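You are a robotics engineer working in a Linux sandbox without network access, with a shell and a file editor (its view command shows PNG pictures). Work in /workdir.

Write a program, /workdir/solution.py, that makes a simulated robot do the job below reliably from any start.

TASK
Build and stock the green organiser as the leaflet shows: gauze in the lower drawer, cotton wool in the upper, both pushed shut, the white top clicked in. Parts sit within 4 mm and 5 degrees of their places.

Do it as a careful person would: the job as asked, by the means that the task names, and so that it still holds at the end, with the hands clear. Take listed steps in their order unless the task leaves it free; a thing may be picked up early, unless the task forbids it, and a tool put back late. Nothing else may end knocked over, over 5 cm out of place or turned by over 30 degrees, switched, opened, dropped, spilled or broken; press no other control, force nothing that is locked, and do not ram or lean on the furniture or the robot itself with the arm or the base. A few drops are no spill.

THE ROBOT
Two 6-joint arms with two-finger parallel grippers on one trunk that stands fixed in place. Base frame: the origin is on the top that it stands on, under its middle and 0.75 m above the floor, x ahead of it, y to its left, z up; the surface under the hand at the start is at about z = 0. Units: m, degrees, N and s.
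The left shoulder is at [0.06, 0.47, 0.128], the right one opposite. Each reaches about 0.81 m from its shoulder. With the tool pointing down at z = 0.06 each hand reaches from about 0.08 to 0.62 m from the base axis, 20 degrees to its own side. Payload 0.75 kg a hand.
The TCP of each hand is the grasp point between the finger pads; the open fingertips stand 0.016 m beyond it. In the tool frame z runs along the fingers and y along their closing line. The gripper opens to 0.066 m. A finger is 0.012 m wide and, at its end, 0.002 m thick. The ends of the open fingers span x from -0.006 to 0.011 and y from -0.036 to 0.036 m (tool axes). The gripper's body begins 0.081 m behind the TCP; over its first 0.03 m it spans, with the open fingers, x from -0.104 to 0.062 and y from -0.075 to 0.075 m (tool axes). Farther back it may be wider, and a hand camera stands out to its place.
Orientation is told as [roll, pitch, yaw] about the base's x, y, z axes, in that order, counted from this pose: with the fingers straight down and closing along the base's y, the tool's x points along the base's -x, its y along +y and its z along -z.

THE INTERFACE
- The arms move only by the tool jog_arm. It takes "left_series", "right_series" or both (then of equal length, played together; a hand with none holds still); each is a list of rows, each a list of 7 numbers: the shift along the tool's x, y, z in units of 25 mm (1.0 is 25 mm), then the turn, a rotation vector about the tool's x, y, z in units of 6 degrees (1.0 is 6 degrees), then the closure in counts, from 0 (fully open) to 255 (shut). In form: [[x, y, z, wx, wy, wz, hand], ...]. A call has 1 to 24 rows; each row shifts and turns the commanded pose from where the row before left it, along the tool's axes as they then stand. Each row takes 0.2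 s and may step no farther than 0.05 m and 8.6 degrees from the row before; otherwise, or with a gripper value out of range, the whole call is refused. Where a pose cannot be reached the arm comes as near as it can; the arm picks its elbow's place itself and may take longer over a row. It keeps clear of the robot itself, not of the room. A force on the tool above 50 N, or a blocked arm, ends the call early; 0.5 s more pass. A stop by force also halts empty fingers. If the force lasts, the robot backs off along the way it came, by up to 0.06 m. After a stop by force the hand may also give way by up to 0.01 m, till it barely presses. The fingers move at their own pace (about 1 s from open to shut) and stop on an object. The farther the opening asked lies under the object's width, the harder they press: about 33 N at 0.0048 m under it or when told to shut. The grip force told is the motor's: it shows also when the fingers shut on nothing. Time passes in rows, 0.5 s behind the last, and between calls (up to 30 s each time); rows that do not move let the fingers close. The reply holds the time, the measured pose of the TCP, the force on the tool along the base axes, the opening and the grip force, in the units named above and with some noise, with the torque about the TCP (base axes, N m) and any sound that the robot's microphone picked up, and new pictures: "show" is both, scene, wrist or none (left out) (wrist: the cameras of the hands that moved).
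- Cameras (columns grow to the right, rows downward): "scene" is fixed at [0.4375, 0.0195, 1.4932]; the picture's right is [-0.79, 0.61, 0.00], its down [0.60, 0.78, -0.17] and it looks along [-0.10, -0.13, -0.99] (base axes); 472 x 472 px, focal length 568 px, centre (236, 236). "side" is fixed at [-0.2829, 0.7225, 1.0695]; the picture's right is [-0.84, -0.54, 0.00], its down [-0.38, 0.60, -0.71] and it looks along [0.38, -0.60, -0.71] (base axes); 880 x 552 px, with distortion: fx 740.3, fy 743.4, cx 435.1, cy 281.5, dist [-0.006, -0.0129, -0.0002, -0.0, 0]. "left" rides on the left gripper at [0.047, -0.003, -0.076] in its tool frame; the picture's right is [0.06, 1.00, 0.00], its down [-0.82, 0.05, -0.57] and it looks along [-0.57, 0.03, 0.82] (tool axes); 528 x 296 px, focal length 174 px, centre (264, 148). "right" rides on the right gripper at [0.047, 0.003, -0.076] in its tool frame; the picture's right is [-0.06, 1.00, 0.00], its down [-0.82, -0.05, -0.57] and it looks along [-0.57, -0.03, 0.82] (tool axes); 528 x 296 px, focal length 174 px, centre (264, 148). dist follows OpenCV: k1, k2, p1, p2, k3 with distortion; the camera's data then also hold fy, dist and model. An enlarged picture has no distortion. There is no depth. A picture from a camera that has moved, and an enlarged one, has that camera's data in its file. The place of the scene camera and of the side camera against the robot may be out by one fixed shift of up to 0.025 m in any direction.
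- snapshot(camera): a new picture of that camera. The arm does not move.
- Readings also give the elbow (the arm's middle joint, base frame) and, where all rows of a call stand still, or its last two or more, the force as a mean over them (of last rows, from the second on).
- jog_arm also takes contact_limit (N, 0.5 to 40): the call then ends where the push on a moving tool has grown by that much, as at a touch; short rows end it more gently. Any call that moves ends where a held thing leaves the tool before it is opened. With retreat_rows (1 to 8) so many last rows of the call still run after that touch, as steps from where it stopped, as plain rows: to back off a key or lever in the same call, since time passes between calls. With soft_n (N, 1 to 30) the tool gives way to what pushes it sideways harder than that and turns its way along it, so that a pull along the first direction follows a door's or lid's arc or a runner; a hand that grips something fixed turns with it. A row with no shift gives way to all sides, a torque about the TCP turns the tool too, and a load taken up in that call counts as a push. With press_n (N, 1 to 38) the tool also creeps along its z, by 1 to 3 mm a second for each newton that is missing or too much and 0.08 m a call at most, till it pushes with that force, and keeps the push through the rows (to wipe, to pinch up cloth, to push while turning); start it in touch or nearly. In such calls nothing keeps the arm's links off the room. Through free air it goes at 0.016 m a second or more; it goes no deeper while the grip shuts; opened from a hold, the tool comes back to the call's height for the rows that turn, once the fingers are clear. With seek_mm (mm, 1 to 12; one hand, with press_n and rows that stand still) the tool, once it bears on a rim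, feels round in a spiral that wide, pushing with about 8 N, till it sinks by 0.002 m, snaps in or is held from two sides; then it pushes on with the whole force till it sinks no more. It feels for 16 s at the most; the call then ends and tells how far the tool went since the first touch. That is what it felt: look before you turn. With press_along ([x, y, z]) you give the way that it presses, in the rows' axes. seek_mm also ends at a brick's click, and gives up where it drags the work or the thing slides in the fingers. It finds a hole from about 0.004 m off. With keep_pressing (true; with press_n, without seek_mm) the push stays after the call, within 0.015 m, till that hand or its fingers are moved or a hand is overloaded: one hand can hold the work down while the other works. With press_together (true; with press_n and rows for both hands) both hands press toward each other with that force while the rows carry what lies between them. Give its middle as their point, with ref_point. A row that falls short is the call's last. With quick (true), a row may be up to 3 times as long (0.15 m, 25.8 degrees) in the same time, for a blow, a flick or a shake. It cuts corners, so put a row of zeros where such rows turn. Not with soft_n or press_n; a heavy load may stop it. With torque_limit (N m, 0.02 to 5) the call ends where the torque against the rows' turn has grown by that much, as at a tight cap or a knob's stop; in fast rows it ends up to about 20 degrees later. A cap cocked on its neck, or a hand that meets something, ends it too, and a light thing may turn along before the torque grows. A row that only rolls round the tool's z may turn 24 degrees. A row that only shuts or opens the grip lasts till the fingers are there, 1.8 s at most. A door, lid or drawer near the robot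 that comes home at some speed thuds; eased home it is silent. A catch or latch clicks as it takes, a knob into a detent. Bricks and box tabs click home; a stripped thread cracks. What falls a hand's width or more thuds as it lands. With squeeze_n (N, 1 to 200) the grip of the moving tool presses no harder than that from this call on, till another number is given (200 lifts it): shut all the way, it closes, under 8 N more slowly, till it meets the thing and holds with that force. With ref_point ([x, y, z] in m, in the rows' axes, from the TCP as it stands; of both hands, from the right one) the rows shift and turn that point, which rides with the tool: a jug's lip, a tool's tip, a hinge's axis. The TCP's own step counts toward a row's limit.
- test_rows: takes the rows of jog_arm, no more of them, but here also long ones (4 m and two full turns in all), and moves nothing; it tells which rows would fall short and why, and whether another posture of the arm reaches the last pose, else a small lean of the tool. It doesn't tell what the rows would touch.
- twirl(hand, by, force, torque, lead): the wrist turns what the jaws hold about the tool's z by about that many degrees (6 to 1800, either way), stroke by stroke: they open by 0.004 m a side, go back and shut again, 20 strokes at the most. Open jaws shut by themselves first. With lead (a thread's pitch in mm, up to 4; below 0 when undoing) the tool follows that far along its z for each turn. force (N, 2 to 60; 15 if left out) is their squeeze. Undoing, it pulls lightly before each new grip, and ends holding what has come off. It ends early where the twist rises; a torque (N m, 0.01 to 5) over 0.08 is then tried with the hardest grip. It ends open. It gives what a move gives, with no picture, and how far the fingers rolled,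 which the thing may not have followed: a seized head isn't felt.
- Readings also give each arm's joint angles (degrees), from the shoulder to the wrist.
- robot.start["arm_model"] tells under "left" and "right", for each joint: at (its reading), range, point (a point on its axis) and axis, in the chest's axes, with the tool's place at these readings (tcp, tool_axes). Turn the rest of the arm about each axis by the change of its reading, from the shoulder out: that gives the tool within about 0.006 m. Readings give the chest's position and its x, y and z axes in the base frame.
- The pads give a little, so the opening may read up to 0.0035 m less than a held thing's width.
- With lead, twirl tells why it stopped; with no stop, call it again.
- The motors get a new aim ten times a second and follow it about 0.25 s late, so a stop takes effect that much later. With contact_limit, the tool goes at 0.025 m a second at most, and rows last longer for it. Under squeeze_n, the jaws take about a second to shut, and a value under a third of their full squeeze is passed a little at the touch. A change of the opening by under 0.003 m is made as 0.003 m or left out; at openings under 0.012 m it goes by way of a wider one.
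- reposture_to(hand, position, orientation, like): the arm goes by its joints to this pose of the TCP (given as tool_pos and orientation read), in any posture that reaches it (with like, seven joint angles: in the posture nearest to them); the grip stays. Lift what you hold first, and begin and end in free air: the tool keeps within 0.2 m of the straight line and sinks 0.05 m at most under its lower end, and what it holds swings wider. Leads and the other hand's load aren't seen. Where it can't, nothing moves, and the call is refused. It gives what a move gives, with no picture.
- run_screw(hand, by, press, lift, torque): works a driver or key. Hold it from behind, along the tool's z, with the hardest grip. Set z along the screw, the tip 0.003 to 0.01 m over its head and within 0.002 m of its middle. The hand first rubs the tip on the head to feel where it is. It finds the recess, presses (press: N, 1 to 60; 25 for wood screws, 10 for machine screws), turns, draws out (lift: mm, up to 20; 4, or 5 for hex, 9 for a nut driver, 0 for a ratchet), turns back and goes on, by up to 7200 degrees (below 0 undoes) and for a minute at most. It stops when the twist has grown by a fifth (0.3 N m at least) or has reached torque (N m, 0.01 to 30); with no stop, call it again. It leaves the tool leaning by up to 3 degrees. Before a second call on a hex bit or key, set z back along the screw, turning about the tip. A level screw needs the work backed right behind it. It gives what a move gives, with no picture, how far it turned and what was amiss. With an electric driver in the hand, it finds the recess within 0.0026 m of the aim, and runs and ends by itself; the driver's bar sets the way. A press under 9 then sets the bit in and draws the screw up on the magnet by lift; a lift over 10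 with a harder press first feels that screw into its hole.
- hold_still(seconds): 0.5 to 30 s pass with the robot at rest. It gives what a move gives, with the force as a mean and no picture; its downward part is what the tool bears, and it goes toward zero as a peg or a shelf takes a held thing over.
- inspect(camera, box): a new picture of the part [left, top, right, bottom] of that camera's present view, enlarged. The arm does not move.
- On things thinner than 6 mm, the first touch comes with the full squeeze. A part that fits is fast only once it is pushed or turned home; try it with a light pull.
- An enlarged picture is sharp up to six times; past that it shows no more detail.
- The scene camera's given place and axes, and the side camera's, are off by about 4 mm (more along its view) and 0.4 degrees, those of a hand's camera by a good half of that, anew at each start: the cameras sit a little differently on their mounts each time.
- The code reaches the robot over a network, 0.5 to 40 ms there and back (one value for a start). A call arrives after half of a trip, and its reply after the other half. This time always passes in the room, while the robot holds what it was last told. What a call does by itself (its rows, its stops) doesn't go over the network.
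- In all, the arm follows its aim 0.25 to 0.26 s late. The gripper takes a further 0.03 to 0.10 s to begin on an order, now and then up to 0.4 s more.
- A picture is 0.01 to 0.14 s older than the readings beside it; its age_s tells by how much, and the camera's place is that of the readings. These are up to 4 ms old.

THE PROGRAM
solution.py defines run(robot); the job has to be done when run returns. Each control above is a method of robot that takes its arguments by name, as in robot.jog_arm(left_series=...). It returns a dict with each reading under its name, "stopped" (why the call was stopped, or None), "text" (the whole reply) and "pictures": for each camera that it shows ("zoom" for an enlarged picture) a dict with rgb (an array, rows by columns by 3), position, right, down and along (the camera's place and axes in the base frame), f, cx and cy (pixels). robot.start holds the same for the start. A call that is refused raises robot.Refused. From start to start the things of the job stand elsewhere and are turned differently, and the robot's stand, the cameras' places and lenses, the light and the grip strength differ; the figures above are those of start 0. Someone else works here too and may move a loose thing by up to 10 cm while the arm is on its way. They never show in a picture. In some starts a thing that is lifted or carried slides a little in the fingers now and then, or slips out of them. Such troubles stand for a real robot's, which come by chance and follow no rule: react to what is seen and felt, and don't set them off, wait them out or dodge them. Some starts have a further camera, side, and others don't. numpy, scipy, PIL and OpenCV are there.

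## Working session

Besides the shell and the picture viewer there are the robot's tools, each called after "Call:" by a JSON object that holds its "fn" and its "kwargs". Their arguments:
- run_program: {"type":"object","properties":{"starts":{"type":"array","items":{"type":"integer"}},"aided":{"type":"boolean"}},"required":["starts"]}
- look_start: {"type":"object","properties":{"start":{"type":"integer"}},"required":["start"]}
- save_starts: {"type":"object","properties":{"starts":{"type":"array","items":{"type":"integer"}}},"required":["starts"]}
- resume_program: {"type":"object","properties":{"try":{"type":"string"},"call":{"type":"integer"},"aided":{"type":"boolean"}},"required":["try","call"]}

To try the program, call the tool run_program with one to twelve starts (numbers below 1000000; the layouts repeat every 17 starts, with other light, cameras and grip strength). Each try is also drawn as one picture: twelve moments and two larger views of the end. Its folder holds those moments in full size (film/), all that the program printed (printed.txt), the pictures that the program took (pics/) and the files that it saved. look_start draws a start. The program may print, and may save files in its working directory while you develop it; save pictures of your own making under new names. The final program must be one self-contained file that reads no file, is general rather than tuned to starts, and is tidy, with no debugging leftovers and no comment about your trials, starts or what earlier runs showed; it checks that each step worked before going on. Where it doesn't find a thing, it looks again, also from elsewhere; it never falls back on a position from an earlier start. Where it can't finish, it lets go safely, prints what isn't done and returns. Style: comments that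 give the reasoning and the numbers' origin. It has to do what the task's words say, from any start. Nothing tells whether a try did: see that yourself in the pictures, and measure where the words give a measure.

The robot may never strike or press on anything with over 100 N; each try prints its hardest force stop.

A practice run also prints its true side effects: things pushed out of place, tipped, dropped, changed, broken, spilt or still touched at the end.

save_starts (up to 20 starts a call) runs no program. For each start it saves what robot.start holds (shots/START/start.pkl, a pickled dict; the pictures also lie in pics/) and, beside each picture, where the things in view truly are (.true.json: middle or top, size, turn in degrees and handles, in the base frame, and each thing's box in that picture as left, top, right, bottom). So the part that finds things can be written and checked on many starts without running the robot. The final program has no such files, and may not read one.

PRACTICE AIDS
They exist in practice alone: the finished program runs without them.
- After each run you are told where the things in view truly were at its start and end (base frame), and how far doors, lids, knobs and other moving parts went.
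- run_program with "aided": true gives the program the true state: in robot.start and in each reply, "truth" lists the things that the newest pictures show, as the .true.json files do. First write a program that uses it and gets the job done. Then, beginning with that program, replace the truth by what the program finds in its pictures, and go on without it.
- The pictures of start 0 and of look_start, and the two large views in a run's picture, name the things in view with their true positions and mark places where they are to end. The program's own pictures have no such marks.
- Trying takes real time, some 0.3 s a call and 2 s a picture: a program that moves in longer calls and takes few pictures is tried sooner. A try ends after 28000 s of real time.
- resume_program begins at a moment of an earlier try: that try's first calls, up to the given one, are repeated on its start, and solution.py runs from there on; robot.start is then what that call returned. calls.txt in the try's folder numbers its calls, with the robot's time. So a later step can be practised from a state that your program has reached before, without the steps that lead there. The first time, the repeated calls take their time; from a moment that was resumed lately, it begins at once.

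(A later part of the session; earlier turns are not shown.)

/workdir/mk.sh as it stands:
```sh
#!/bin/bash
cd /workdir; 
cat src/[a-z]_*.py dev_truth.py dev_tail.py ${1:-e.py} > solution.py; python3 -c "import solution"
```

Call:
{"fn": "run_program", "kwargs": {"starts": [186,187,188,189,190,191,192,193,194,195,196,197]}}

```text
start 186: the program ran to its end; ended at 1321 s after 726 calls; force stops 0; side effects: none; picture: runs/031_start186/film.png
truly, at the start (base frame, m): green organiser shell middle [0.396, -0.084, 0.052], turned -94.0 degrees; tall long divider middle [0.333, -0.378, 0.041], turned -97.0 degrees; low long divider middle [0.271, -0.37, 0.029], turned -97.0 degrees; tall short divider middle [0.2, -0.438, 0.038], turned -97.0 degrees; low short divider middle [0.219, -0.284, 0.027], turned -97.0 degrees; low short divider middle [0.21, -0.36, 0.027], turned -97.0 degrees; surgical spirit bottle middle [0.098, -0.297, 0.057], turned 65.0 degrees; green drawer middle [0.24, 0.233, 0.025], turned 82.0 degrees; green drawer middle [0.208, 0.066, 0.024], turned -32.0 degrees; gauze pack middle [0.368, 0.106, 0.014], turned -70.0 degrees; folded cotton wool middle [0.514, 0.205, 0.017], turned 66.0 degrees; organiser top middle [0.44, -0.489, 0.013], turned 26.0 degrees; binder clip middle [0.25, -0.502, 0.392], turned -14.0 degrees; white plastic pouch middle [0.365, 0.422, 0.001]; binder clip jaw middle [0.248, -0.509, 0.401], turned to -0.0 degrees (shut 0.0, open 40.0); clear tape middle [0.359, 0.356, 0.004]
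truly, at the end (base frame, m): green organiser shell middle [0.394, -0.09, 0.052], turned -94.0 degrees; tall long divider middle [0.412, -0.143, 0.035], turned -94.0 degrees; low long divider middle [0.364, -0.139, 0.022], turned -94.0 degrees; tall short divider middle [0.444, -0.145, 0.032], turned -3.0 degrees; low short divider middle [0.337, -0.109, 0.02], turned 176.0 degrees; low short divider middle [0.334, -0.165, 0.02], turned -4.0 degrees; surgical spirit bottle middle [0.442, -0.187, 0.06], turned 87.0 degrees; green drawer middle [0.391, -0.006, 0.071], turned -94.0 degrees; green drawer middle [0.391, -0.005, 0.02], turned -94.0 degrees; gauze pack middle [0.398, -0.005, 0.012], turned 86.0 degrees; folded cotton wool middle [0.404, -0.004, 0.065], turned 86.0 degrees; organiser top middle [0.4, -0.005, 0.11], turned 86.0 degrees; white plastic pouch middle [0.365, 0.422, 0.001]; clear tape middle [0.359, 0.356, 0.004]; drawer board middle [0.387, 0.198, -0.001], turned -94.0 degrees
truly, parts that move: binder clip jaw turns from 0 (shut) to 40 (open) degrees: -0 at the start, -0 to -0 on the way, -0 at the end; upper organiser drawer slides from 0 (shut) to 125 (open) mm: -0 at the start, -0 to -0 on the way, -0 at the end; lower organiser drawer slides from 0 (shut) to 125 (open) mm: 1.4 at the start, 1.4 to 1.4 on the way, 1.4 at the end
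lower drawer: the lower drawer is not where it was
The organiser is built and stocked.

start 187: the program ran to its end; ended at 1167 s after 699 calls; force stops 0; side effects: none; picture: runs/031_start187/film.png
truly, at the start (base frame, m): green organiser shell middle [0.368, -0.09, 0.051], turned -82.0 degrees; tall long divider middle [0.323, -0.381, 0.042], turned -86.0 degrees; low long divider middle [0.268, -0.384, 0.03], turned -86.0 degrees; tall short divider middle [0.217, -0.455, 0.039], turned -86.0 degrees; low short divider middle [0.208, -0.317, 0.029], turned -86.0 degrees; low short divider middle [0.212, -0.386, 0.029], turned -86.0 degrees; surgical spirit bottle middle [0.205, -0.08, 0.056], turned 8.0 degrees; green drawer middle [0.243, 0.243, 0.029], turned -90.0 degrees; green drawer middle [0.167, 0.086, 0.029], turned -158.0 degrees; gauze pack middle [0.463, 0.121, 0.019], turned -155.0 degrees; folded cotton wool middle [0.453, 0.276, 0.021], turned 165.0 degrees; organiser top middle [0.433, -0.492, 0.016], turned -6.0 degrees; divider board middle [0.328, -0.38, 0.01], turned -86.0 degrees; organiser leaflet middle [0.607, -0.296, 0.134], turned -92.0 degrees; drawer board middle [0.317, 0.181, 0.004], turned -90.0 degrees; binder clip middle [0.243, -0.538, 0.398], turned -9.0 degrees
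truly, at the end (base frame, m): green organiser shell middle [0.37, -0.093, 0.051], turned -82.0 degrees; tall long divider middle [0.395, -0.134, 0.036], turned -82.0 degrees; low long divider middle [0.353, -0.14, 0.025], turned -81.0 degrees; tall short divider middle [0.423, -0.13, 0.033], turned 8.0 degrees; low short divider middle [0.324, -0.12, 0.023], turned -171.0 degrees; low short divider middle [0.33, -0.169, 0.023], turned 9.0 degrees; surgical spirit bottle middle [0.431, -0.169, 0.059], turned 55.0 degrees; green drawer middle [0.351, -0.019, 0.068], turned -81.0 degrees; green drawer middle [0.351, -0.018, 0.023], turned -81.0 degrees; gauze pack middle [0.358, -0.017, 0.016], turned -82.0 degrees; folded cotton wool middle [0.357, -0.017, 0.063], turned 98.0 degrees; organiser top middle [0.359, -0.018, 0.104], turned 99.0 degrees; white plastic pouch middle [0.279, 0.393, 0.006]; clear tape middle [0.279, 0.326, 0.009]; drawer board middle [0.317, 0.181, 0.004], turned -90.0 degrees; upper organiser drawer middle [0.646, 0.141, 0.063], slid to -0.0 (shut 0.0, open 0.122)
truly, parts that move: binder clip jaw turns from 0 (shut) to 40 (open) degrees: -0 at the start, -0 to -0 on the way, -0 at the end; upper organiser drawer slides from 0 (shut) to 122 (open) mm: -0 at the start, -0 to -0 on the way, -0 at the end; lower organiser drawer slides from 0 (shut) to 122 (open) mm: 1.4 at the start, 1.4 to 1.4 on the way, 1.4 at the end
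The organiser is built and stocked.

start 188: the program ran to its end; ended at 1342 s after 788 calls; force stops 0; side effects: none; picture: runs/031_start188/film.png
truly, at the start (base frame, m): green organiser shell middle [0.387, -0.067, 0.049], turned -89.0 degrees; tall long divider middle [0.326, -0.334, 0.04], turned -90.0 degrees; low long divider middle [0.271, -0.334, 0.029], turned -90.0 degrees; tall short divider middle [0.216, -0.402, 0.037], turned -90.0 degrees; low short divider middle [0.215, -0.264, 0.027], turned -90.0 degrees; low short divider middle [0.216, -0.332, 0.027], turned -90.0 degrees; surgical spirit bottle middle [0.277, -0.481, 0.055], turned 156.0 degrees; green drawer middle [0.268, 0.237, 0.027], turned -91.0 degrees; green drawer middle [0.2, 0.066, 0.025], turned 13.0 degrees; gauze pack middle [0.514, 0.145, 0.017], turned -59.0 degrees; folded cotton wool middle [0.446, 0.326, 0.017], turned 2.0 degrees; organiser top middle [0.434, -0.397, 0.015], turned -160.0 degrees; binder clip middle [0.277, -0.483, 0.396], turned -9.0 degrees; muscle gel tube middle [0.338, -0.565, 0.443], turned -179.0 degrees; oil dropper bottle middle [0.408, -0.564, 0.432], turned -171.0 degrees; oil dropper bottle middle [0.478, -0.563, 0.432], turned -179.0 degrees
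truly, at the end (base frame, m): green organiser shell middle [0.425, -0.061, 0.049], turned -97.0 degrees; tall long divider middle [0.438, -0.109, 0.035], turned -97.0 degrees; low long divider middle [0.396, -0.104, 0.024], turned -97.0 degrees; tall short divider middle [0.467, -0.112, 0.032], turned -6.0 degrees; low short divider middle [0.373, -0.076, 0.022], turned -7.0 degrees; low short divider middle [0.367, -0.125, 0.022], turned -8.0 degrees; surgical spirit bottle middle [0.464, -0.152, 0.057], turned -141.0 degrees; green drawer middle [0.426, 0.014, 0.067], turned -97.0 degrees; green drawer middle [0.426, 0.014, 0.021], turned -97.0 degrees; gauze pack middle [0.431, 0.009, 0.014], turned -97.0 degrees; folded cotton wool middle [0.431, 0.015, 0.062], turned -97.0 degrees; organiser top middle [0.434, 0.014, 0.101], turned -97.0 degrees; clear tape middle [0.313, 0.381, 0.008]; white plastic pouch middle [0.314, 0.447, 0.005]; drawer board middle [0.364, 0.2, 0.003], turned -91.0 degrees; divider board middle [0.335, -0.325, 0.009], turned -89.0 degrees
truly, parts that move: upper organiser drawer slides from 0 (shut) to 121 (open) mm: -0 at the start, -0 to -0 on the way, -0 at the end; lower organiser drawer slides from 0 (shut) to 121 (open) mm: 1.4 at the start, 1.4 to 1.4 on the way, 1.4 at the end
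lower drawer: the shell has moved
lower drawer: the shell has moved
The organiser is built and stocked.

start 189: the program ran to its end; ended at 1057 s after 564 calls; force stops 0; side effects: none; picture: runs/031_start189/film.png
truly, at the start (base frame, m): green organiser shell middle [0.427, -0.088, 0.049], turned -81.0 degrees; tall long divider middle [0.416, -0.373, 0.04], turned -75.0 degrees; low long divider middle [0.363, -0.388, 0.028], turned -75.0 degrees; tall short divider middle [0.326, -0.468, 0.037], turned -75.0 degrees; low short divider middle [0.291, -0.334, 0.027], turned -75.0 degrees; low short divider middle [0.309, -0.4, 0.027], turned -75.0 degrees; surgical spirit bottle middle [0.526, -0.537, 0.015], turned 17.0 degrees; green drawer middle [0.239, 0.236, 0.027], turned 58.0 degrees; green drawer middle [0.194, -0.029, 0.018], turned 69.0 degrees; gauze pack middle [0.522, 0.142, 0.018], turned 58.0 degrees; folded cotton wool middle [0.43, 0.263, 0.02], turned 44.0 degrees; organiser top middle [0.072, -0.267, 0.006], turned -15.0 degrees; binder clip middle [0.331, -0.493, 0.395], turned -7.0 degrees; binder clip jaw middle [0.33, -0.499, 0.403], turned to -0.0 degrees (shut 0.0, open 40.0); white plastic pouch middle [0.336, 0.438, 0.004]; clear tape middle [0.338, 0.372, 0.007]
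truly, at the end (base frame, m): green organiser shell middle [0.427, -0.085, 0.049], turned -80.0 degrees; tall long divider middle [0.454, -0.126, 0.034], turned 100.0 degrees; low long divider middle [0.412, -0.133, 0.023], turned 100.0 degrees; tall short divider middle [0.482, -0.121, 0.031], turned 11.0 degrees; low short divider middle [0.381, -0.114, 0.021], turned -170.0 degrees; low short divider middle [0.39, -0.163, 0.021], turned 10.0 degrees; surgical spirit bottle middle [0.526, -0.537, 0.015], turned 17.0 degrees; green drawer middle [0.248, -0.041, 0.032], turned -76.0 degrees; green drawer middle [0.406, -0.011, 0.021], turned -80.0 degrees; gauze pack middle [0.409, -0.009, 0.014], turned 101.0 degrees; folded cotton wool middle [0.41, -0.008, 0.036], turned -80.0 degrees; organiser top middle [0.072, -0.267, 0.006], turned -15.0 degrees
truly, parts that move: binder clip jaw turns from 0 (shut) to 40 (open) degrees: -0 at the start, -0 to -0 on the way, -0 at the end; upper organiser drawer slides from 0 (shut) to 127 (open) mm: 0 at the start, 0 to 0 on the way, 0 at the end; lower organiser drawer slides from 0 (shut) to 127 (open) mm: 1.5 at the start, 1.5 to 1.5 on the way, 1.5 at the end
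upper drawer: the upper drawer is not where it should be
cotton wool: no arm can get there
cotton wool: no arm can get there
cotton wool: no arm can get there
cotton wool: no arm can get there
Stopped, the cotton wool could not be put in its place. Not done: cotton wool, bottle, top.

start 190: the program ran to its end; ended at 1198 s after 777 calls; force stops 0; side effects: none; picture: runs/031_start190/film.png
truly, at the start (base frame, m): green organiser shell middle [0.419, -0.051, 0.055], turned -88.0 degrees; tall long divider middle [0.364, -0.351, 0.045], turned -90.0 degrees; low long divider middle [0.301, -0.35, 0.033], turned -91.0 degrees; tall short divider middle [0.239, -0.425, 0.042], turned -91.0 degrees; low short divider middle [0.24, -0.272, 0.031], turned -91.0 degrees; low short divider middle [0.24, -0.348, 0.031], turned -91.0 degrees; surgical spirit bottle middle [0.362, -0.242, 0.07], turned 6.0 degrees; green drawer middle [0.261, 0.222, 0.03], turned 91.0 degrees; green drawer middle [0.206, -0.068, 0.021], turned 9.0 degrees; gauze pack middle [0.501, 0.169, 0.02], turned 59.0 degrees; folded cotton wool middle [0.498, 0.308, 0.022], turned 82.0 degrees; organiser top middle [0.482, -0.418, 0.017], turned 154.0 degrees; binder clip middle [0.311, -0.477, 0.396], turned -8.0 degrees; binder clip jaw middle [0.31, -0.483, 0.404], turned to -0.0 degrees (shut 0.0, open 40.0); divider board middle [0.368, -0.351, 0.011], turned -91.0 degrees; oil dropper bottle middle [0.444, -0.554, 0.426], turned -170.0 degrees
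truly, at the end (base frame, m): green organiser shell middle [0.428, -0.047, 0.055], turned -90.0 degrees; tall long divider middle [0.449, -0.098, 0.039], turned 90.0 degrees; low long divider middle [0.402, -0.098, 0.027], turned -90.0 degrees; tall short divider middle [0.481, -0.098, 0.036], turned 1.0 degrees; low short divider middle [0.373, -0.07, 0.024], turned 180.0 degrees; low short divider middle [0.373, -0.126, 0.024], turned 0.0 degrees; surgical spirit bottle middle [0.484, -0.142, 0.064], turned -39.0 degrees; green drawer middle [0.419, 0.035, 0.074], turned -90.0 degrees; green drawer middle [0.419, 0.036, 0.024], turned -90.0 degrees; gauze pack middle [0.426, 0.035, 0.016], turned 90.0 degrees; folded cotton wool middle [0.428, 0.037, 0.069], turned 90.0 degrees; organiser top middle [0.427, 0.037, 0.113], turned -90.0 degrees; white plastic pouch middle [0.319, 0.454, 0.005]; binder clip middle [0.311, -0.477, 0.396], turned -8.0 degrees; binder clip jaw middle [0.31, -0.483, 0.404], turned to -0.0 degrees (shut 0.0, open 40.0)
truly, parts that move: binder clip jaw turns from 0 (shut) to 40 (open) degrees: -0 at the start, -0 to -0 on the way, -0 at the end; upper organiser drawer slides from 0 (shut) to 127 (open) mm: 0 at the start, 0 to 0 on the way, 0 at the end; lower organiser drawer slides from 0 (shut) to 127 (open) mm: 1.5 at the start, 1.5 to 1.5 on the way, 1.5 at the end
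The organiser is built and stocked.

start 191: the program ran to its end; ended at 1208 s after 793 calls; force stops 0; side effects: none; picture: runs/031_start191/film.png
truly, at the start (base frame, m): green organiser shell middle [0.36, -0.057, 0.05], turned -86.0 degrees; tall long divider middle [0.326, -0.351, 0.041], turned -86.0 degrees; low long divider middle [0.271, -0.355, 0.029], turned -86.0 degrees; tall short divider middle [0.22, -0.426, 0.038], turned -86.0 degrees; low short divider middle [0.21, -0.288, 0.028], turned -86.0 degrees; low short divider middle [0.215, -0.357, 0.028], turned -86.0 degrees; surgical spirit bottle middle [0.457, -0.243, 0.063], turned 3.0 degrees; green drawer middle [0.316, 0.279, 0.028], turned -93.0 degrees; green drawer middle [0.134, 0.017, 0.019], turned -22.0 degrees; gauze pack middle [0.494, 0.291, 0.018], turned 74.0 degrees; folded cotton wool middle [0.338, 0.153, 0.02], turned 163.0 degrees; organiser top middle [0.438, -0.367, 0.015], turned 78.0 degrees; drawer board middle [0.385, 0.218, 0.003], turned -93.0 degrees; binder clip middle [0.275, -0.498, 0.396], turned -10.0 degrees; divider board middle [0.331, -0.351, 0.009], turned -86.0 degrees; binder clip jaw middle [0.273, -0.505, 0.404], turned to -0.0 degrees (shut 0.0, open 40.0)
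truly, at the end (base frame, m): green organiser shell middle [0.365, -0.05, 0.05], turned -88.0 degrees; tall long divider middle [0.385, -0.095, 0.035], turned -88.0 degrees; low long divider middle [0.343, -0.096, 0.024], turned -88.0 degrees; tall short divider middle [0.414, -0.094, 0.032], turned 2.0 degrees; low short divider middle [0.316, -0.072, 0.022], turned -178.0 degrees; low short divider middle [0.317, -0.122, 0.022], turned 2.0 degrees; surgical spirit bottle middle [0.416, -0.132, 0.058], turned 44.0 degrees; green drawer middle [0.354, 0.026, 0.067], turned -88.0 degrees; green drawer middle [0.354, 0.025, 0.022], turned -88.0 degrees; gauze pack middle [0.36, 0.026, 0.015], turned 92.0 degrees; folded cotton wool middle [0.362, 0.027, 0.062], turned -89.0 degrees; organiser top middle [0.362, 0.026, 0.102], turned -88.0 degrees; white plastic pouch middle [0.324, 0.432, 0.005]; clear tape middle [0.323, 0.365, 0.008]; drawer board middle [0.385, 0.218, 0.003], turned -93.0 degrees; upper organiser drawer middle [0.687, 0.175, 0.062], slid to -0.0 (shut 0.0, open 0.122)
truly, parts that move: binder clip jaw turns from 0 (shut) to 40 (open) degrees: -0 at the start, -0 to -0 on the way, -0 at the end; upper organiser drawer slides from 0 (shut) to 122 (open) mm: -0 at the start, -0 to -0 on the way, -0 at the end; lower organiser drawer slides from 0 (shut) to 122 (open) mm: 1.4 at the start, 1.4 to 1.4 on the way, 1.4 at the end
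The organiser is built and stocked.

start 192: the program ran to its end; ended at 1206 s after 784 calls; force stops 0; side effects: none; picture: runs/031_start192/film.png
truly, at the start (base frame, m): green organiser shell middle [0.432, -0.032, 0.043], turned -77.0 degrees; tall long divider middle [0.389, -0.321, 0.034], turned -77.0 degrees; low long divider middle [0.335, -0.334, 0.023], turned -77.0 degrees; tall short divider middle [0.295, -0.414, 0.031], turned -77.0 degrees; low short divider middle [0.263, -0.277, 0.021], turned -77.0 degrees; low short divider middle [0.279, -0.345, 0.021], turned -77.0 degrees; surgical spirit bottle middle [0.56, 0.076, 0.049], turned 80.0 degrees; green drawer middle [0.256, 0.239, 0.021], turned 49.0 degrees; green drawer middle [0.206, -0.031, 0.012], turned 30.0 degrees; gauze pack middle [0.456, 0.198, 0.011], turned 75.0 degrees; folded cotton wool middle [0.473, 0.375, 0.013], turned -156.0 degrees; organiser top middle [0.539, -0.392, 0.008], turned 16.0 degrees; drawer board middle [0.39, 0.26, -0.004], turned -81.0 degrees; divider board middle [0.394, -0.32, 0.002], turned -77.0 degrees; binder clip middle [0.353, -0.449, 0.389], turned -4.0 degrees; binder clip jaw middle [0.352, -0.456, 0.398], turned to -0.0 degrees (shut 0.0, open 40.0)
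truly, at the end (base frame, m): green organiser shell middle [0.43, -0.033, 0.043], turned -79.0 degrees; tall long divider middle [0.457, -0.075, 0.028], turned 101.0 degrees; low long divider middle [0.415, -0.083, 0.017], turned 101.0 degrees; tall short divider middle [0.486, -0.069, 0.025], turned 11.0 degrees; low short divider middle [0.383, -0.063, 0.015], turned -169.0 degrees; low short divider middle [0.393, -0.113, 0.015], turned -170.0 degrees; surgical spirit bottle middle [0.494, -0.108, 0.051], turned 70.0 degrees; green drawer middle [0.408, 0.041, 0.061], turned -79.0 degrees; green drawer middle [0.408, 0.041, 0.015], turned -80.0 degrees; gauze pack middle [0.414, 0.043, 0.008], turned 101.0 degrees; folded cotton wool middle [0.416, 0.041, 0.056], turned -79.0 degrees; organiser top middle [0.416, 0.043, 0.096], turned 101.0 degrees; clear tape middle [0.308, 0.415, 0.001]; white plastic pouch middle [0.302, 0.481, -0.002]; drawer board middle [0.39, 0.26, -0.004], turned -81.0 degrees; upper organiser drawer middle [0.69, 0.269, 0.058], slid to 0.0 (shut 0.0, open 0.128)
truly, parts that move: binder clip jaw turns from 0 (shut) to 40 (open) degrees: -0 at the start, -0 to -0 on the way, -0 at the end; upper organiser drawer slides from 0 (shut) to 128 (open) mm: 0 at the start, 0 to 0 on the way, 0 at the end; lower organiser drawer slides from 0 (shut) to 128 (open) mm: 1.5 at the start, 1.5 to 1.5 on the way, 1.5 at the end
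lower drawer: something was still between the fingers
cotton wool: the cotton wool is not where it should be
top: the top is not where it was
The organiser is built and stocked.

start 193: the program ran to its end; ended at 1538 s after 952 calls; force stops 0; side effects: none; picture: runs/031_start193/film.png
truly, at the start (base frame, m): green organiser shell middle [0.402, -0.008, 0.047], turned -85.0 degrees; tall long divider middle [0.39, -0.319, 0.037], turned -91.0 degrees; low long divider middle [0.329, -0.318, 0.025], turned -91.0 degrees; tall short divider middle [0.268, -0.39, 0.034], turned -91.0 degrees; low short divider middle [0.27, -0.24, 0.023], turned -91.0 degrees; low short divider middle [0.269, -0.314, 0.023], turned -91.0 degrees; surgical spirit bottle middle [0.526, -0.091, 0.052], turned 155.0 degrees; green drawer middle [0.226, 0.316, 0.022], turned -85.0 degrees; green drawer middle [0.324, 0.201, 0.022], turned -90.0 degrees; gauze pack middle [0.231, 0.047, 0.002], turned 5.0 degrees; folded cotton wool middle [0.449, 0.307, 0.014], turned -3.0 degrees; organiser top middle [0.488, -0.375, 0.009], turned 171.0 degrees; binder clip middle [0.327, -0.444, 0.389], turned -5.0 degrees; binder clip jaw middle [0.326, -0.451, 0.396], turned to -0.0 degrees (shut 0.0, open 40.0); drawer board middle [0.311, 0.263, -0.004], turned -85.0 degrees; glue stick middle [0.315, -0.528, 0.433], turned -175.0 degrees
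truly, at the end (base frame, m): green organiser shell middle [0.421, 0.007, 0.047], turned -112.0 degrees; tall long divider middle [0.421, -0.047, 0.031], turned 68.0 degrees; low long divider middle [0.379, -0.029, 0.019], turned 68.0 degrees; tall short divider middle [0.45, -0.058, 0.028], turned -21.0 degrees; low short divider middle [0.363, 0.007, 0.017], turned -22.0 degrees; low short divider middle [0.342, -0.044, 0.017], turned -22.0 degrees; surgical spirit bottle middle [0.435, -0.096, 0.055], turned 40.0 degrees; green drawer middle [0.443, 0.085, 0.065], turned -112.0 degrees; green drawer middle [0.444, 0.087, 0.016], turned -112.0 degrees; gauze pack middle [0.453, 0.087, 0.008], turned -112.0 degrees; folded cotton wool middle [0.449, 0.088, 0.06], turned -112.0 degrees; organiser top middle [0.452, 0.083, 0.103], turned -112.0 degrees; clear tape middle [0.293, 0.419, 0.0]; white plastic pouch middle [0.288, 0.486, -0.002]; drawer board middle [0.311, 0.269, -0.004], turned -83.0 degrees; upper organiser drawer middle [0.673, 0.269, 0.058], slid to 0.0 (shut 0.0, open 0.129)
truly, parts that move: binder clip jaw turns from 0 (shut) to 40 (open) degrees: -0 at the start, -0 to -0 on the way, -0 at the end; upper organiser drawer slides from 0 (shut) to 129 (open) mm: 0 at the start, 0 to 0 on the way, 0 at the end; lower organiser drawer slides from 0 (shut) to 129 (open) mm: 1.5 at the start, 1.5 to 1.5 on the way, 1.5 at the end
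lower drawer: the lower drawer does not go in
bottle: the shell is not where it should be
The organiser is built and stocked.

start 194: the program ran to its end; ended at 345 s after 83 calls; force stops 0; side effects: none; picture: runs/031_start194/film.png
truly, at the start (base frame, m): green organiser shell middle [0.41, -0.037, 0.048], turned -95.0 degrees; tall long divider middle [0.362, -0.339, 0.039], turned -91.0 degrees; low long divider middle [0.306, -0.338, 0.027], turned -91.0 degrees; tall short divider middle [0.247, -0.407, 0.036], turned -91.0 degrees; low short divider middle [0.249, -0.265, 0.026], turned -91.0 degrees; low short divider middle [0.248, -0.335, 0.026], turned -91.0 degrees; surgical spirit bottle middle [0.129, -0.292, 0.054], turned -48.0 degrees; green drawer middle [0.327, 0.305, 0.025], turned -92.0 degrees; green drawer middle [0.268, 0.187, 0.025], turned -94.0 degrees; gauze pack middle [0.245, -0.025, 0.007], turned 21.0 degrees; folded cotton wool middle [0.52, 0.297, 0.016], turned 140.0 degrees; organiser top middle [0.464, -0.438, 0.013], turned -172.0 degrees; binder clip middle [0.28, -0.47, 0.394], turned -9.0 degrees; muscle gel tube middle [0.34, -0.552, 0.441], turned -179.0 degrees; glue stick middle [0.26, -0.553, 0.433], turned -179.0 degrees; oil dropper bottle middle [0.41, -0.552, 0.428], turned -171.0 degrees
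truly, at the end (base frame, m): green organiser shell middle [0.41, -0.037, 0.048], turned -95.0 degrees; tall long divider middle [0.362, -0.339, 0.039], turned -91.0 degrees; low long divider middle [0.306, -0.338, 0.027], turned -91.0 degrees; tall short divider middle [0.247, -0.407, 0.036], turned -91.0 degrees; low short divider middle [0.249, -0.265, 0.026], turned -91.0 degrees; low short divider middle [0.248, -0.335, 0.026], turned -91.0 degrees; surgical spirit bottle middle [0.129, -0.292, 0.054], turned -48.0 degrees; green drawer middle [0.327, 0.305, 0.025], turned -92.0 degrees; green drawer middle [0.268, 0.187, 0.025], turned -94.0 degrees; gauze pack middle [0.245, -0.025, 0.007], turned 21.0 degrees; folded cotton wool middle [0.52, 0.297, 0.016], turned 140.0 degrees; organiser top middle [0.464, -0.438, 0.013], turned -172.0 degrees; white plastic pouch middle [0.318, 0.46, 0.002]; clear tape middle [0.318, 0.393, 0.005]; drawer board middle [0.346, 0.243, 0.0], turned -94.0 degrees; divider board middle [0.367, -0.339, 0.007], turned -91.0 degrees
truly, parts that move: upper organiser drawer slides from 0 (shut) to 123 (open) mm: 0 at the start, 0 to 0 on the way, 0 at the end; lower organiser drawer slides from 0 (shut) to 123 (open) mm: 1.4 at the start, 1.4 to 1.4 on the way, 1.4 at the end
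tall long divider: no arm can get there
tall long divider: no arm can get there
tall long divider: no arm can get there
tall long divider: no arm can get there
Stopped, the tall long divider could not be put in its place. Not done: tall long divider, low long divider, left short divider, right short divider, tall short divider, lower drawer, gauze, upper drawer, cotton wool, bottle, top.

start 195: the program ran to its end; ended at 1376 s after 793 calls; force stops 0; side effects: none; picture: runs/031_start195/film.png
truly, at the start (base frame, m): green organiser shell middle [0.397, -0.074, 0.043], turned -90.0 degrees; tall long divider middle [0.324, -0.339, 0.034], turned -98.0 degrees; low long divider middle [0.268, -0.331, 0.024], turned -98.0 degrees; tall short divider middle [0.204, -0.389, 0.033], turned -98.0 degrees; low short divider middle [0.223, -0.253, 0.022], turned -98.0 degrees; low short divider middle [0.214, -0.321, 0.022], turned -98.0 degrees; surgical spirit bottle middle [0.373, -0.294, 0.057], turned 154.0 degrees; green drawer middle [0.263, 0.293, 0.02], turned 91.0 degrees; green drawer middle [0.153, 0.106, 0.018], turned -166.0 degrees; gauze pack middle [0.442, 0.167, 0.011], turned 92.0 degrees; folded cotton wool middle [0.514, 0.25, 0.013], turned -69.0 degrees; organiser top middle [0.413, -0.475, 0.007], turned -101.0 degrees; drawer board middle [0.352, 0.202, -0.004], turned -95.0 degrees; binder clip middle [0.279, -0.501, 0.39], turned -10.0 degrees; binder clip jaw middle [0.277, -0.508, 0.399], turned to -0.0 degrees (shut 0.0, open 40.0); divider board middle [0.327, -0.339, 0.004], turned -98.0 degrees
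truly, at the end (base frame, m): green organiser shell middle [0.419, -0.061, 0.043], turned -91.0 degrees; tall long divider middle [0.438, -0.106, 0.028], turned -91.0 degrees; low long divider middle [0.395, -0.106, 0.017], turned -91.0 degrees; tall short divider middle [0.466, -0.106, 0.025], turned 179.0 degrees; low short divider middle [0.369, -0.081, 0.015], turned 179.0 degrees; low short divider middle [0.369, -0.13, 0.015], turned -1.0 degrees; surgical spirit bottle middle [0.467, -0.145, 0.05], turned 145.0 degrees; green drawer middle [0.413, 0.014, 0.06], turned -91.0 degrees; green drawer middle [0.412, 0.015, 0.014], turned -90.0 degrees; gauze pack middle [0.418, 0.015, 0.008], turned 89.0 degrees; folded cotton wool middle [0.424, 0.015, 0.055], turned -91.0 degrees; organiser top middle [0.42, 0.015, 0.094], turned -91.0 degrees; divider board middle [0.334, -0.341, 0.004], turned -98.0 degrees
truly, parts that move: binder clip jaw turns from 0 (shut) to 40 (open) degrees: -0 at the start, -0 to -0 on the way, -0 at the end; upper organiser drawer slides from 0 (shut) to 123 (open) mm: 0 at the start, 0 to 0 on the way, 0 at the end; lower organiser drawer slides from 0 (shut) to 123 (open) mm: 1.4 at the start, 1.4 to 1.4 on the way, 1.4 at the end
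shell: the fingers did not shut on the shell alone
shell: the fingers did not shut on the shell alone
top: the top is not where it was
The organiser is built and stocked.

start 196: the program ran to its end; ended at 1080 s after 643 calls; force stops 0; side effects: none; picture: runs/031_start196/film.png
truly, at the start (base frame, m): green organiser shell middle [0.398, -0.109, 0.052], turned -99.0 degrees; tall long divider middle [0.325, -0.39, 0.043], turned -87.0 degrees; low long divider middle [0.269, -0.393, 0.031], turned -87.0 degrees; tall short divider middle [0.215, -0.466, 0.04], turned -87.0 degrees; low short divider middle [0.207, -0.324, 0.029], turned -87.0 degrees; low short divider middle [0.211, -0.395, 0.029], turned -87.0 degrees; surgical spirit bottle middle [0.59, 0.078, 0.058], turned 104.0 degrees; green drawer middle [0.346, 0.23, 0.029], turned -157.0 degrees; green drawer middle [0.153, -0.007, 0.02], turned 157.0 degrees; gauze pack middle [0.5, 0.16, 0.019], turned 76.0 degrees; folded cotton wool middle [0.547, 0.272, 0.021], turned -167.0 degrees; organiser top middle [0.417, -0.479, 0.017], turned -12.0 degrees; drawer board middle [0.391, 0.19, 0.004], turned -99.0 degrees; divider board middle [0.331, -0.39, 0.011], turned -87.0 degrees; clear tape middle [0.383, 0.349, 0.009]; binder clip middle [0.257, -0.506, 0.397], turned -15.0 degrees
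truly, at the end (base frame, m): green organiser shell middle [0.396, -0.106, 0.052], turned -97.0 degrees; tall long divider middle [0.409, -0.155, 0.037], turned -97.0 degrees; low long divider middle [0.365, -0.149, 0.025], turned -98.0 degrees; tall short divider middle [0.438, -0.159, 0.034], turned -7.0 degrees; low short divider middle [0.342, -0.12, 0.024], turned -7.0 degrees; low short divider middle [0.335, -0.171, 0.024], turned -7.0 degrees; surgical spirit bottle middle [0.433, -0.197, 0.06], turned 81.0 degrees; green drawer middle [0.397, -0.028, 0.07], turned -97.0 degrees; green drawer middle [0.398, -0.027, 0.023], turned -97.0 degrees; gauze pack middle [0.404, -0.028, 0.016], turned 82.0 degrees; folded cotton wool middle [0.409, -0.029, 0.065], turned -98.0 degrees; organiser top middle [0.406, -0.029, 0.106], turned 83.0 degrees
truly, parts that move: upper organiser drawer slides from 0 (shut) to 129 (open) mm: 0 at the start, 0 to 0 on the way, 0 at the end; lower organiser drawer slides from 0 (shut) to 129 (open) mm: 1.5 at the start, 1.5 to 1.5 on the way, 1.5 at the end; binder clip jaw turns from 0 (shut) to 40 (open) degrees: -0 at the start, -0 to -0 on the way, -0 at the end
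The organiser is built and stocked.

start 197: the program ran to its end; ended at 1000 s after 669 calls; force stops 0; side effects: none; picture: runs/031_start197/film.png
truly, at the start (base frame, m): green organiser shell middle [0.372, -0.062, 0.048], turned -87.0 degrees; tall long divider middle [0.396, -0.393, 0.039], turned -75.0 degrees; low long divider middle [0.343, -0.408, 0.027], turned -75.0 degrees; tall short divider middle [0.307, -0.487, 0.036], turned -75.0 degrees; low short divider middle [0.271, -0.355, 0.026], turned -75.0 degrees; low short divider middle [0.289, -0.421, 0.026], turned -75.0 degrees; surgical spirit bottle middle [0.501, -0.043, 0.053], turned -103.0 degrees; green drawer middle [0.259, 0.255, 0.026], turned -85.0 degrees; green drawer middle [0.211, 0.094, 0.026], turned 9.0 degrees; gauze pack middle [0.416, 0.158, 0.017], turned 14.0 degrees; folded cotton wool middle [0.52, 0.256, 0.017], turned -147.0 degrees; organiser top middle [0.488, -0.397, 0.014], turned 15.0 degrees; drawer board middle [0.343, 0.199, 0.002], turned -85.0 degrees; divider board middle [0.401, -0.392, 0.008], turned -75.0 degrees; binder clip middle [0.323, -0.513, 0.395], turned -5.0 degrees; binder clip jaw middle [0.323, -0.52, 0.403], turned to -0.0 degrees (shut 0.0, open 40.0)
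truly, at the end (base frame, m): green organiser shell middle [0.377, -0.056, 0.048], turned -90.0 degrees; tall long divider middle [0.396, -0.102, 0.033], turned 90.0 degrees; low long divider middle [0.354, -0.102, 0.022], turned 90.0 degrees; tall short divider middle [0.425, -0.102, 0.03], turned 1.0 degrees; low short divider middle [0.328, -0.077, 0.02], turned 0.0 degrees; low short divider middle [0.328, -0.126, 0.02], turned 0.0 degrees; surgical spirit bottle middle [0.425, -0.14, 0.056], turned -134.0 degrees; green drawer middle [0.37, 0.018, 0.065], turned -90.0 degrees; green drawer middle [0.369, 0.019, 0.02], turned -91.0 degrees; gauze pack middle [0.377, 0.018, 0.013], turned 90.0 degrees; folded cotton wool middle [0.38, 0.019, 0.06], turned -90.0 degrees; organiser top middle [0.378, 0.019, 0.1], turned 90.0 degrees; drawer board middle [0.343, 0.199, 0.002], turned -85.0 degrees; clear tape middle [0.29, 0.35, 0.006]
truly, parts that move: binder clip jaw turns from 0 (shut) to 40 (open) degrees: -0 at the start, -0 to -0 on the way, -0 at the end; upper organiser drawer slides from 0 (shut) to 128 (open) mm: 0 at the start, 0 to 0 on the way, 0 at the end; lower organiser drawer slides from 0 (shut) to 128 (open) mm: 1.5 at the start, 1.5 to 1.5 on the way, 1.5 at the end
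The organiser is built and stocked.
```

View /workdir/runs/031_start189/film.png

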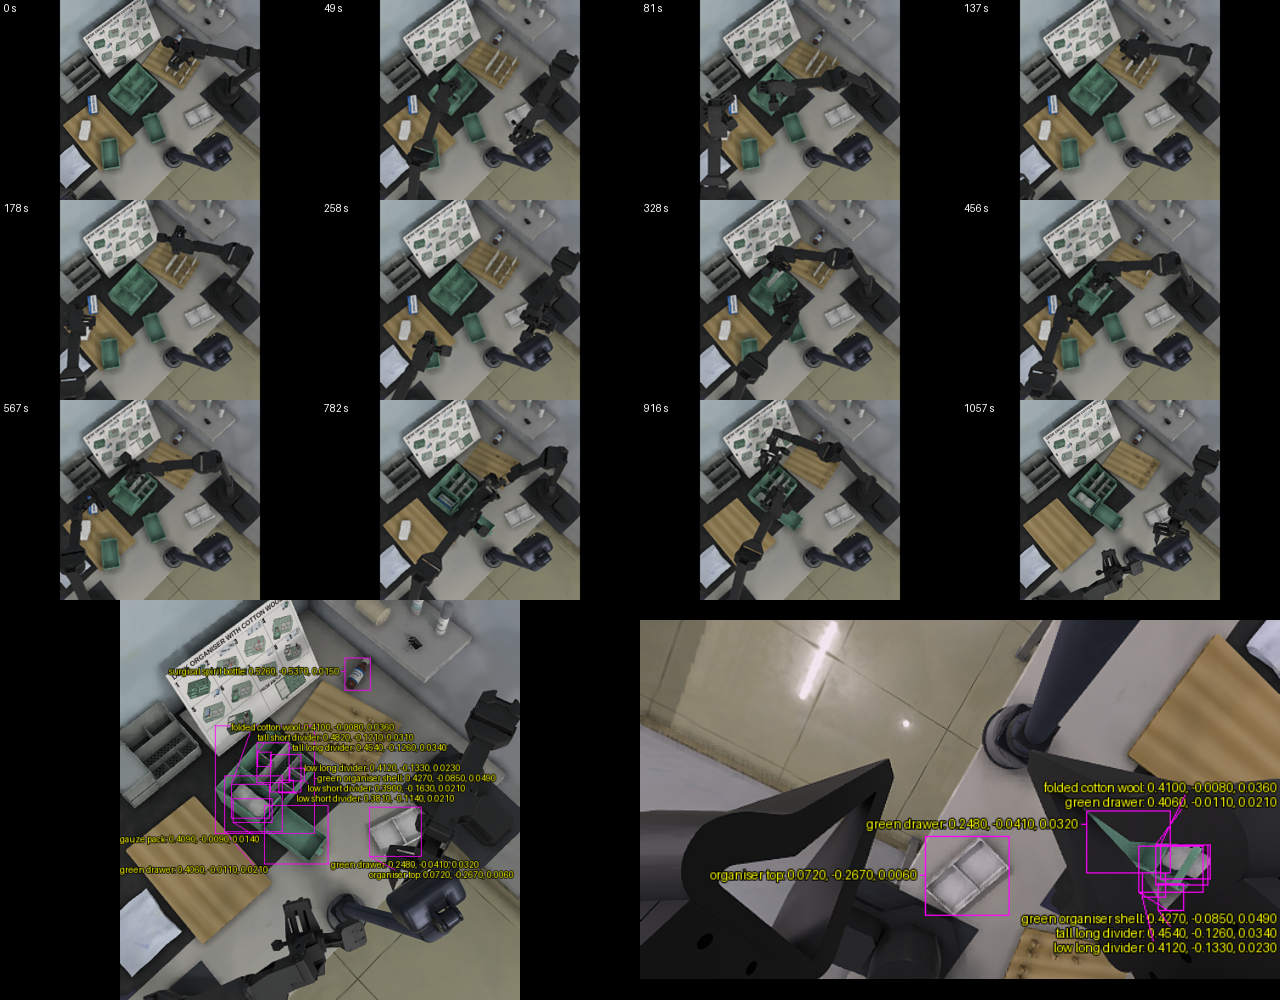

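```bash
cd /workdir && ls runs/031_start189; ls runs/031_start189/pics | wc -l; ls runs/031_start189/pics | tail -3; tail -3 runs/031_start189/calls.txt | cut -c1-300; cat runs/031_start189/pics/$(ls runs/031_start189/pics | grep json | tail -1)
```

```text
calls.txt
film
film.png
pics
printed.txt
solution.py
476
608_zoom.png
610_zoom.json
610_zoom.png
562 1049.4 s jog_arm
563 1053.2 s jog_arm
564 1056.8 s jog_arm
{"position": [-0.1203, 0.219, 1.4837], "right": [-0.6651, -0.7467, 0.0], "down": [-0.6968, 0.6206, -0.3596], "along": [0.2685, -0.2391, -0.9331], "f": 648.4, "cx": 236.0, "cy": 236.0, "age_s": 0.041}
```

```bash
cd /workdir && awk '$2>745 && $2<880 {printf "%s:%s:%s ",$1,$2,substr($4,1,4)}' runs/031_start189/calls.txt; echo; ls runs/031_start189/pics | grep png | tail -75 | tr -d 'a-z_.' | tr '\n' ' '; cat mont.py | head -12
```

```text
439:745.3:insp 440:745.3:insp 441:746.9:hold 442:746.9:insp 443:751.1:jog_ 444:754.0:jog_ 445:754.0:insp 446:757.5:jog_ 447:759.0:jog_ 448:759.0:insp 449:760.3:jog_ 450:761.4:jog_ 451:763.0:jog_ 452:764.9:jog_ 453:768.5:jog_ 454:772.0:jog_ 455:773.3:jog_ 456:777.6:jog_ 457:779.5:jog_ 458:779.6:insp 459:779.6:insp 460:782.4:jog_ 461:782.4:insp 462:782.4:insp 463:784.0:insp 464:784.0:insp 465:785.5:jog_ 466:785.5:insp 467:785.5:insp 468:787.0:insp 469:787.0:insp 470:789.5:jog_ 471:790.4:jog_ 472:791.3:jog_ 473:792.2:jog_ 474:793.1:jog_ 475:794.0:jog_ 476:795.0:jog_ 477:795.9:jog_ 478:795.9:insp 479:795.9:insp 480:797.4:insp 481:797.4:insp 482:798.8:jog_ 483:799.7:jog_ 484:800.6:jog_ 485:801.5:jog_ 486:803.3:jog_ 487:803.3:insp 488:803.3:insp 489:804.8:insp 490:804.8:insp 491:808.6:jog_ 492:808.6:insp 493:808.6:insp 494:810.1:insp 495:810.1:insp 496:812.6:jog_ 497:814.4:jog_ 498:815.7:jog_ 499:815.7:insp 500:815.7:insp 501:818.1:insp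 502:818.1:insp 503:821.0:hold 504:821.0:insp 505:823.9:jog_ 506:828.0:jog_ 507:829.9:jog_ 508:834.1:jog_ 509:838.2:jog_ 510:842.3:jog_ 511:843.6:jog_ 512:843.6:insp 513:845.8:hold 514:845.8:insp 515:851.9:jog_ 516:853.6:jog_ 517:853.6:insp 518:855.2:jog_ 519:855.2:insp 520:856.6:jog_ 521:857.5:jog_ 522:858.4:jog_ 523:860.3:jog_ 524:862.3:jog_ 525:864.1:jog_ 526:867.0:jog_ 527:869.7:jog_ 528:873.0:jog_ 529:876.4:jog_ 
418 419 420 422 423 424 425 429 430 431 432 441 442 443 444 449 450 451 452 454 457 460 472 473 475 476 482 483 484 485 487 490 493 503 504 507 508 509 510 512 513 514 515 524 525 526 527 533 534 535 536 538 539 540 541 545 546 547 548 550 559 561 564 566 582 583 585 586 600 601 602 603 605 608 610 import sys,cv2,numpy as np,os
# usage: [G=gamma] [S=scale] mont.py out cols files...
out=sys.argv[1];cols=int(sys.argv[2]);fs=sys.argv[3:]
S=float(os.environ.get('S',1));G=float(os.environ.get('G',0.7))
ims=[cv2.imread(f) for f in fs]
ims=[cv2.resize(i,None,fx=S,fy=S,interpolation=cv2.INTER_AREA if S<1 else cv2.INTER_CUBIC) for i in ims]
h=max(i.shape[0] for i in ims);w=max(i.shape[1] for i in ims)
rows=-(-len(ims)//cols)
M=np.zeros((rows*h,cols*w,3),np.uint8)
for k,i in enumerate(ims):
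    i=(255*(i/255.)**G).astype(np.uint8)
    cv2.putText(i,os.path.basename(fs[k])[:-4][:30],(3,12),0,0.4,(0,255,255),1)
```

```bash
cd /workdir/runs/031_start189/pics && S=0.8 python3 /workdir/mont.py /workdir/v/a.png 3 {526,527,535,536,540,541,547,548,559}_zoom.png
```

```text
(no output)
```

View /workdir/v/a.png

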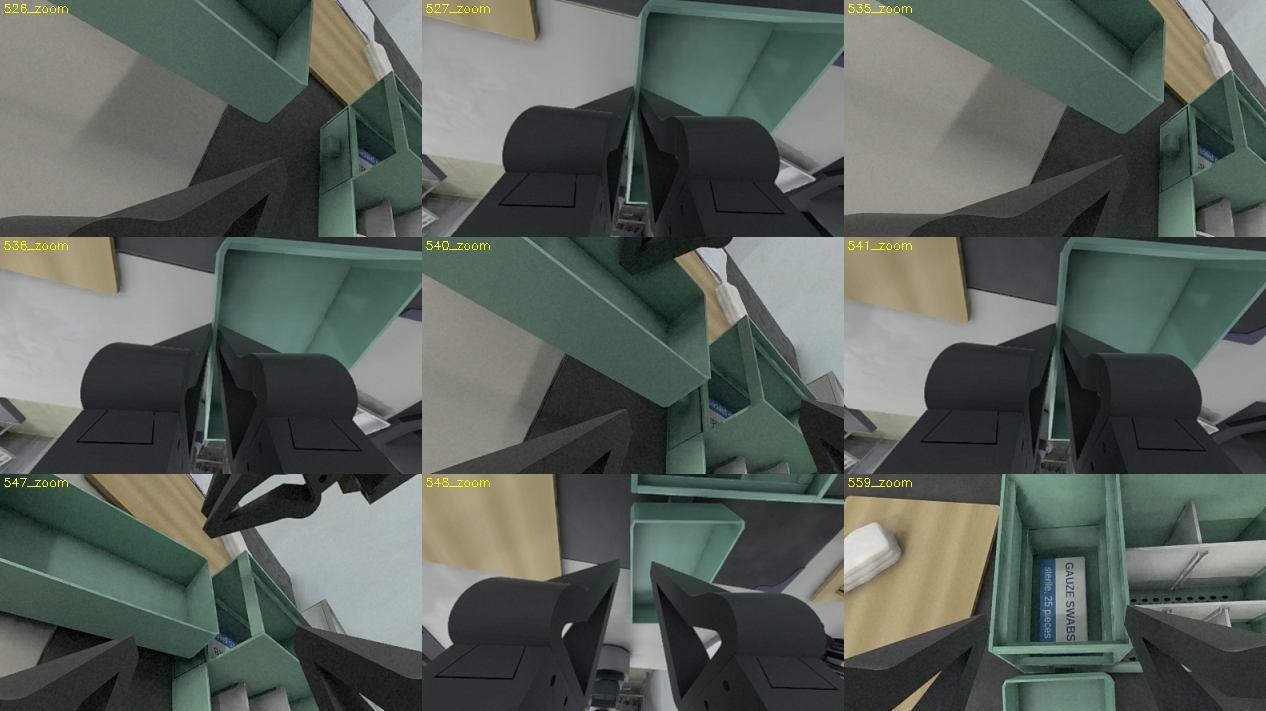

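```bash
cd /workdir && : > e.py && ./mk.sh && cd runs/031_start189/pics && S=0.8 python3 /workdir/mont.py /workdir/v/a.png 3 {493,503,504,507,508,509,510,514,515}_zoom.png
```

```text
(no output)
```

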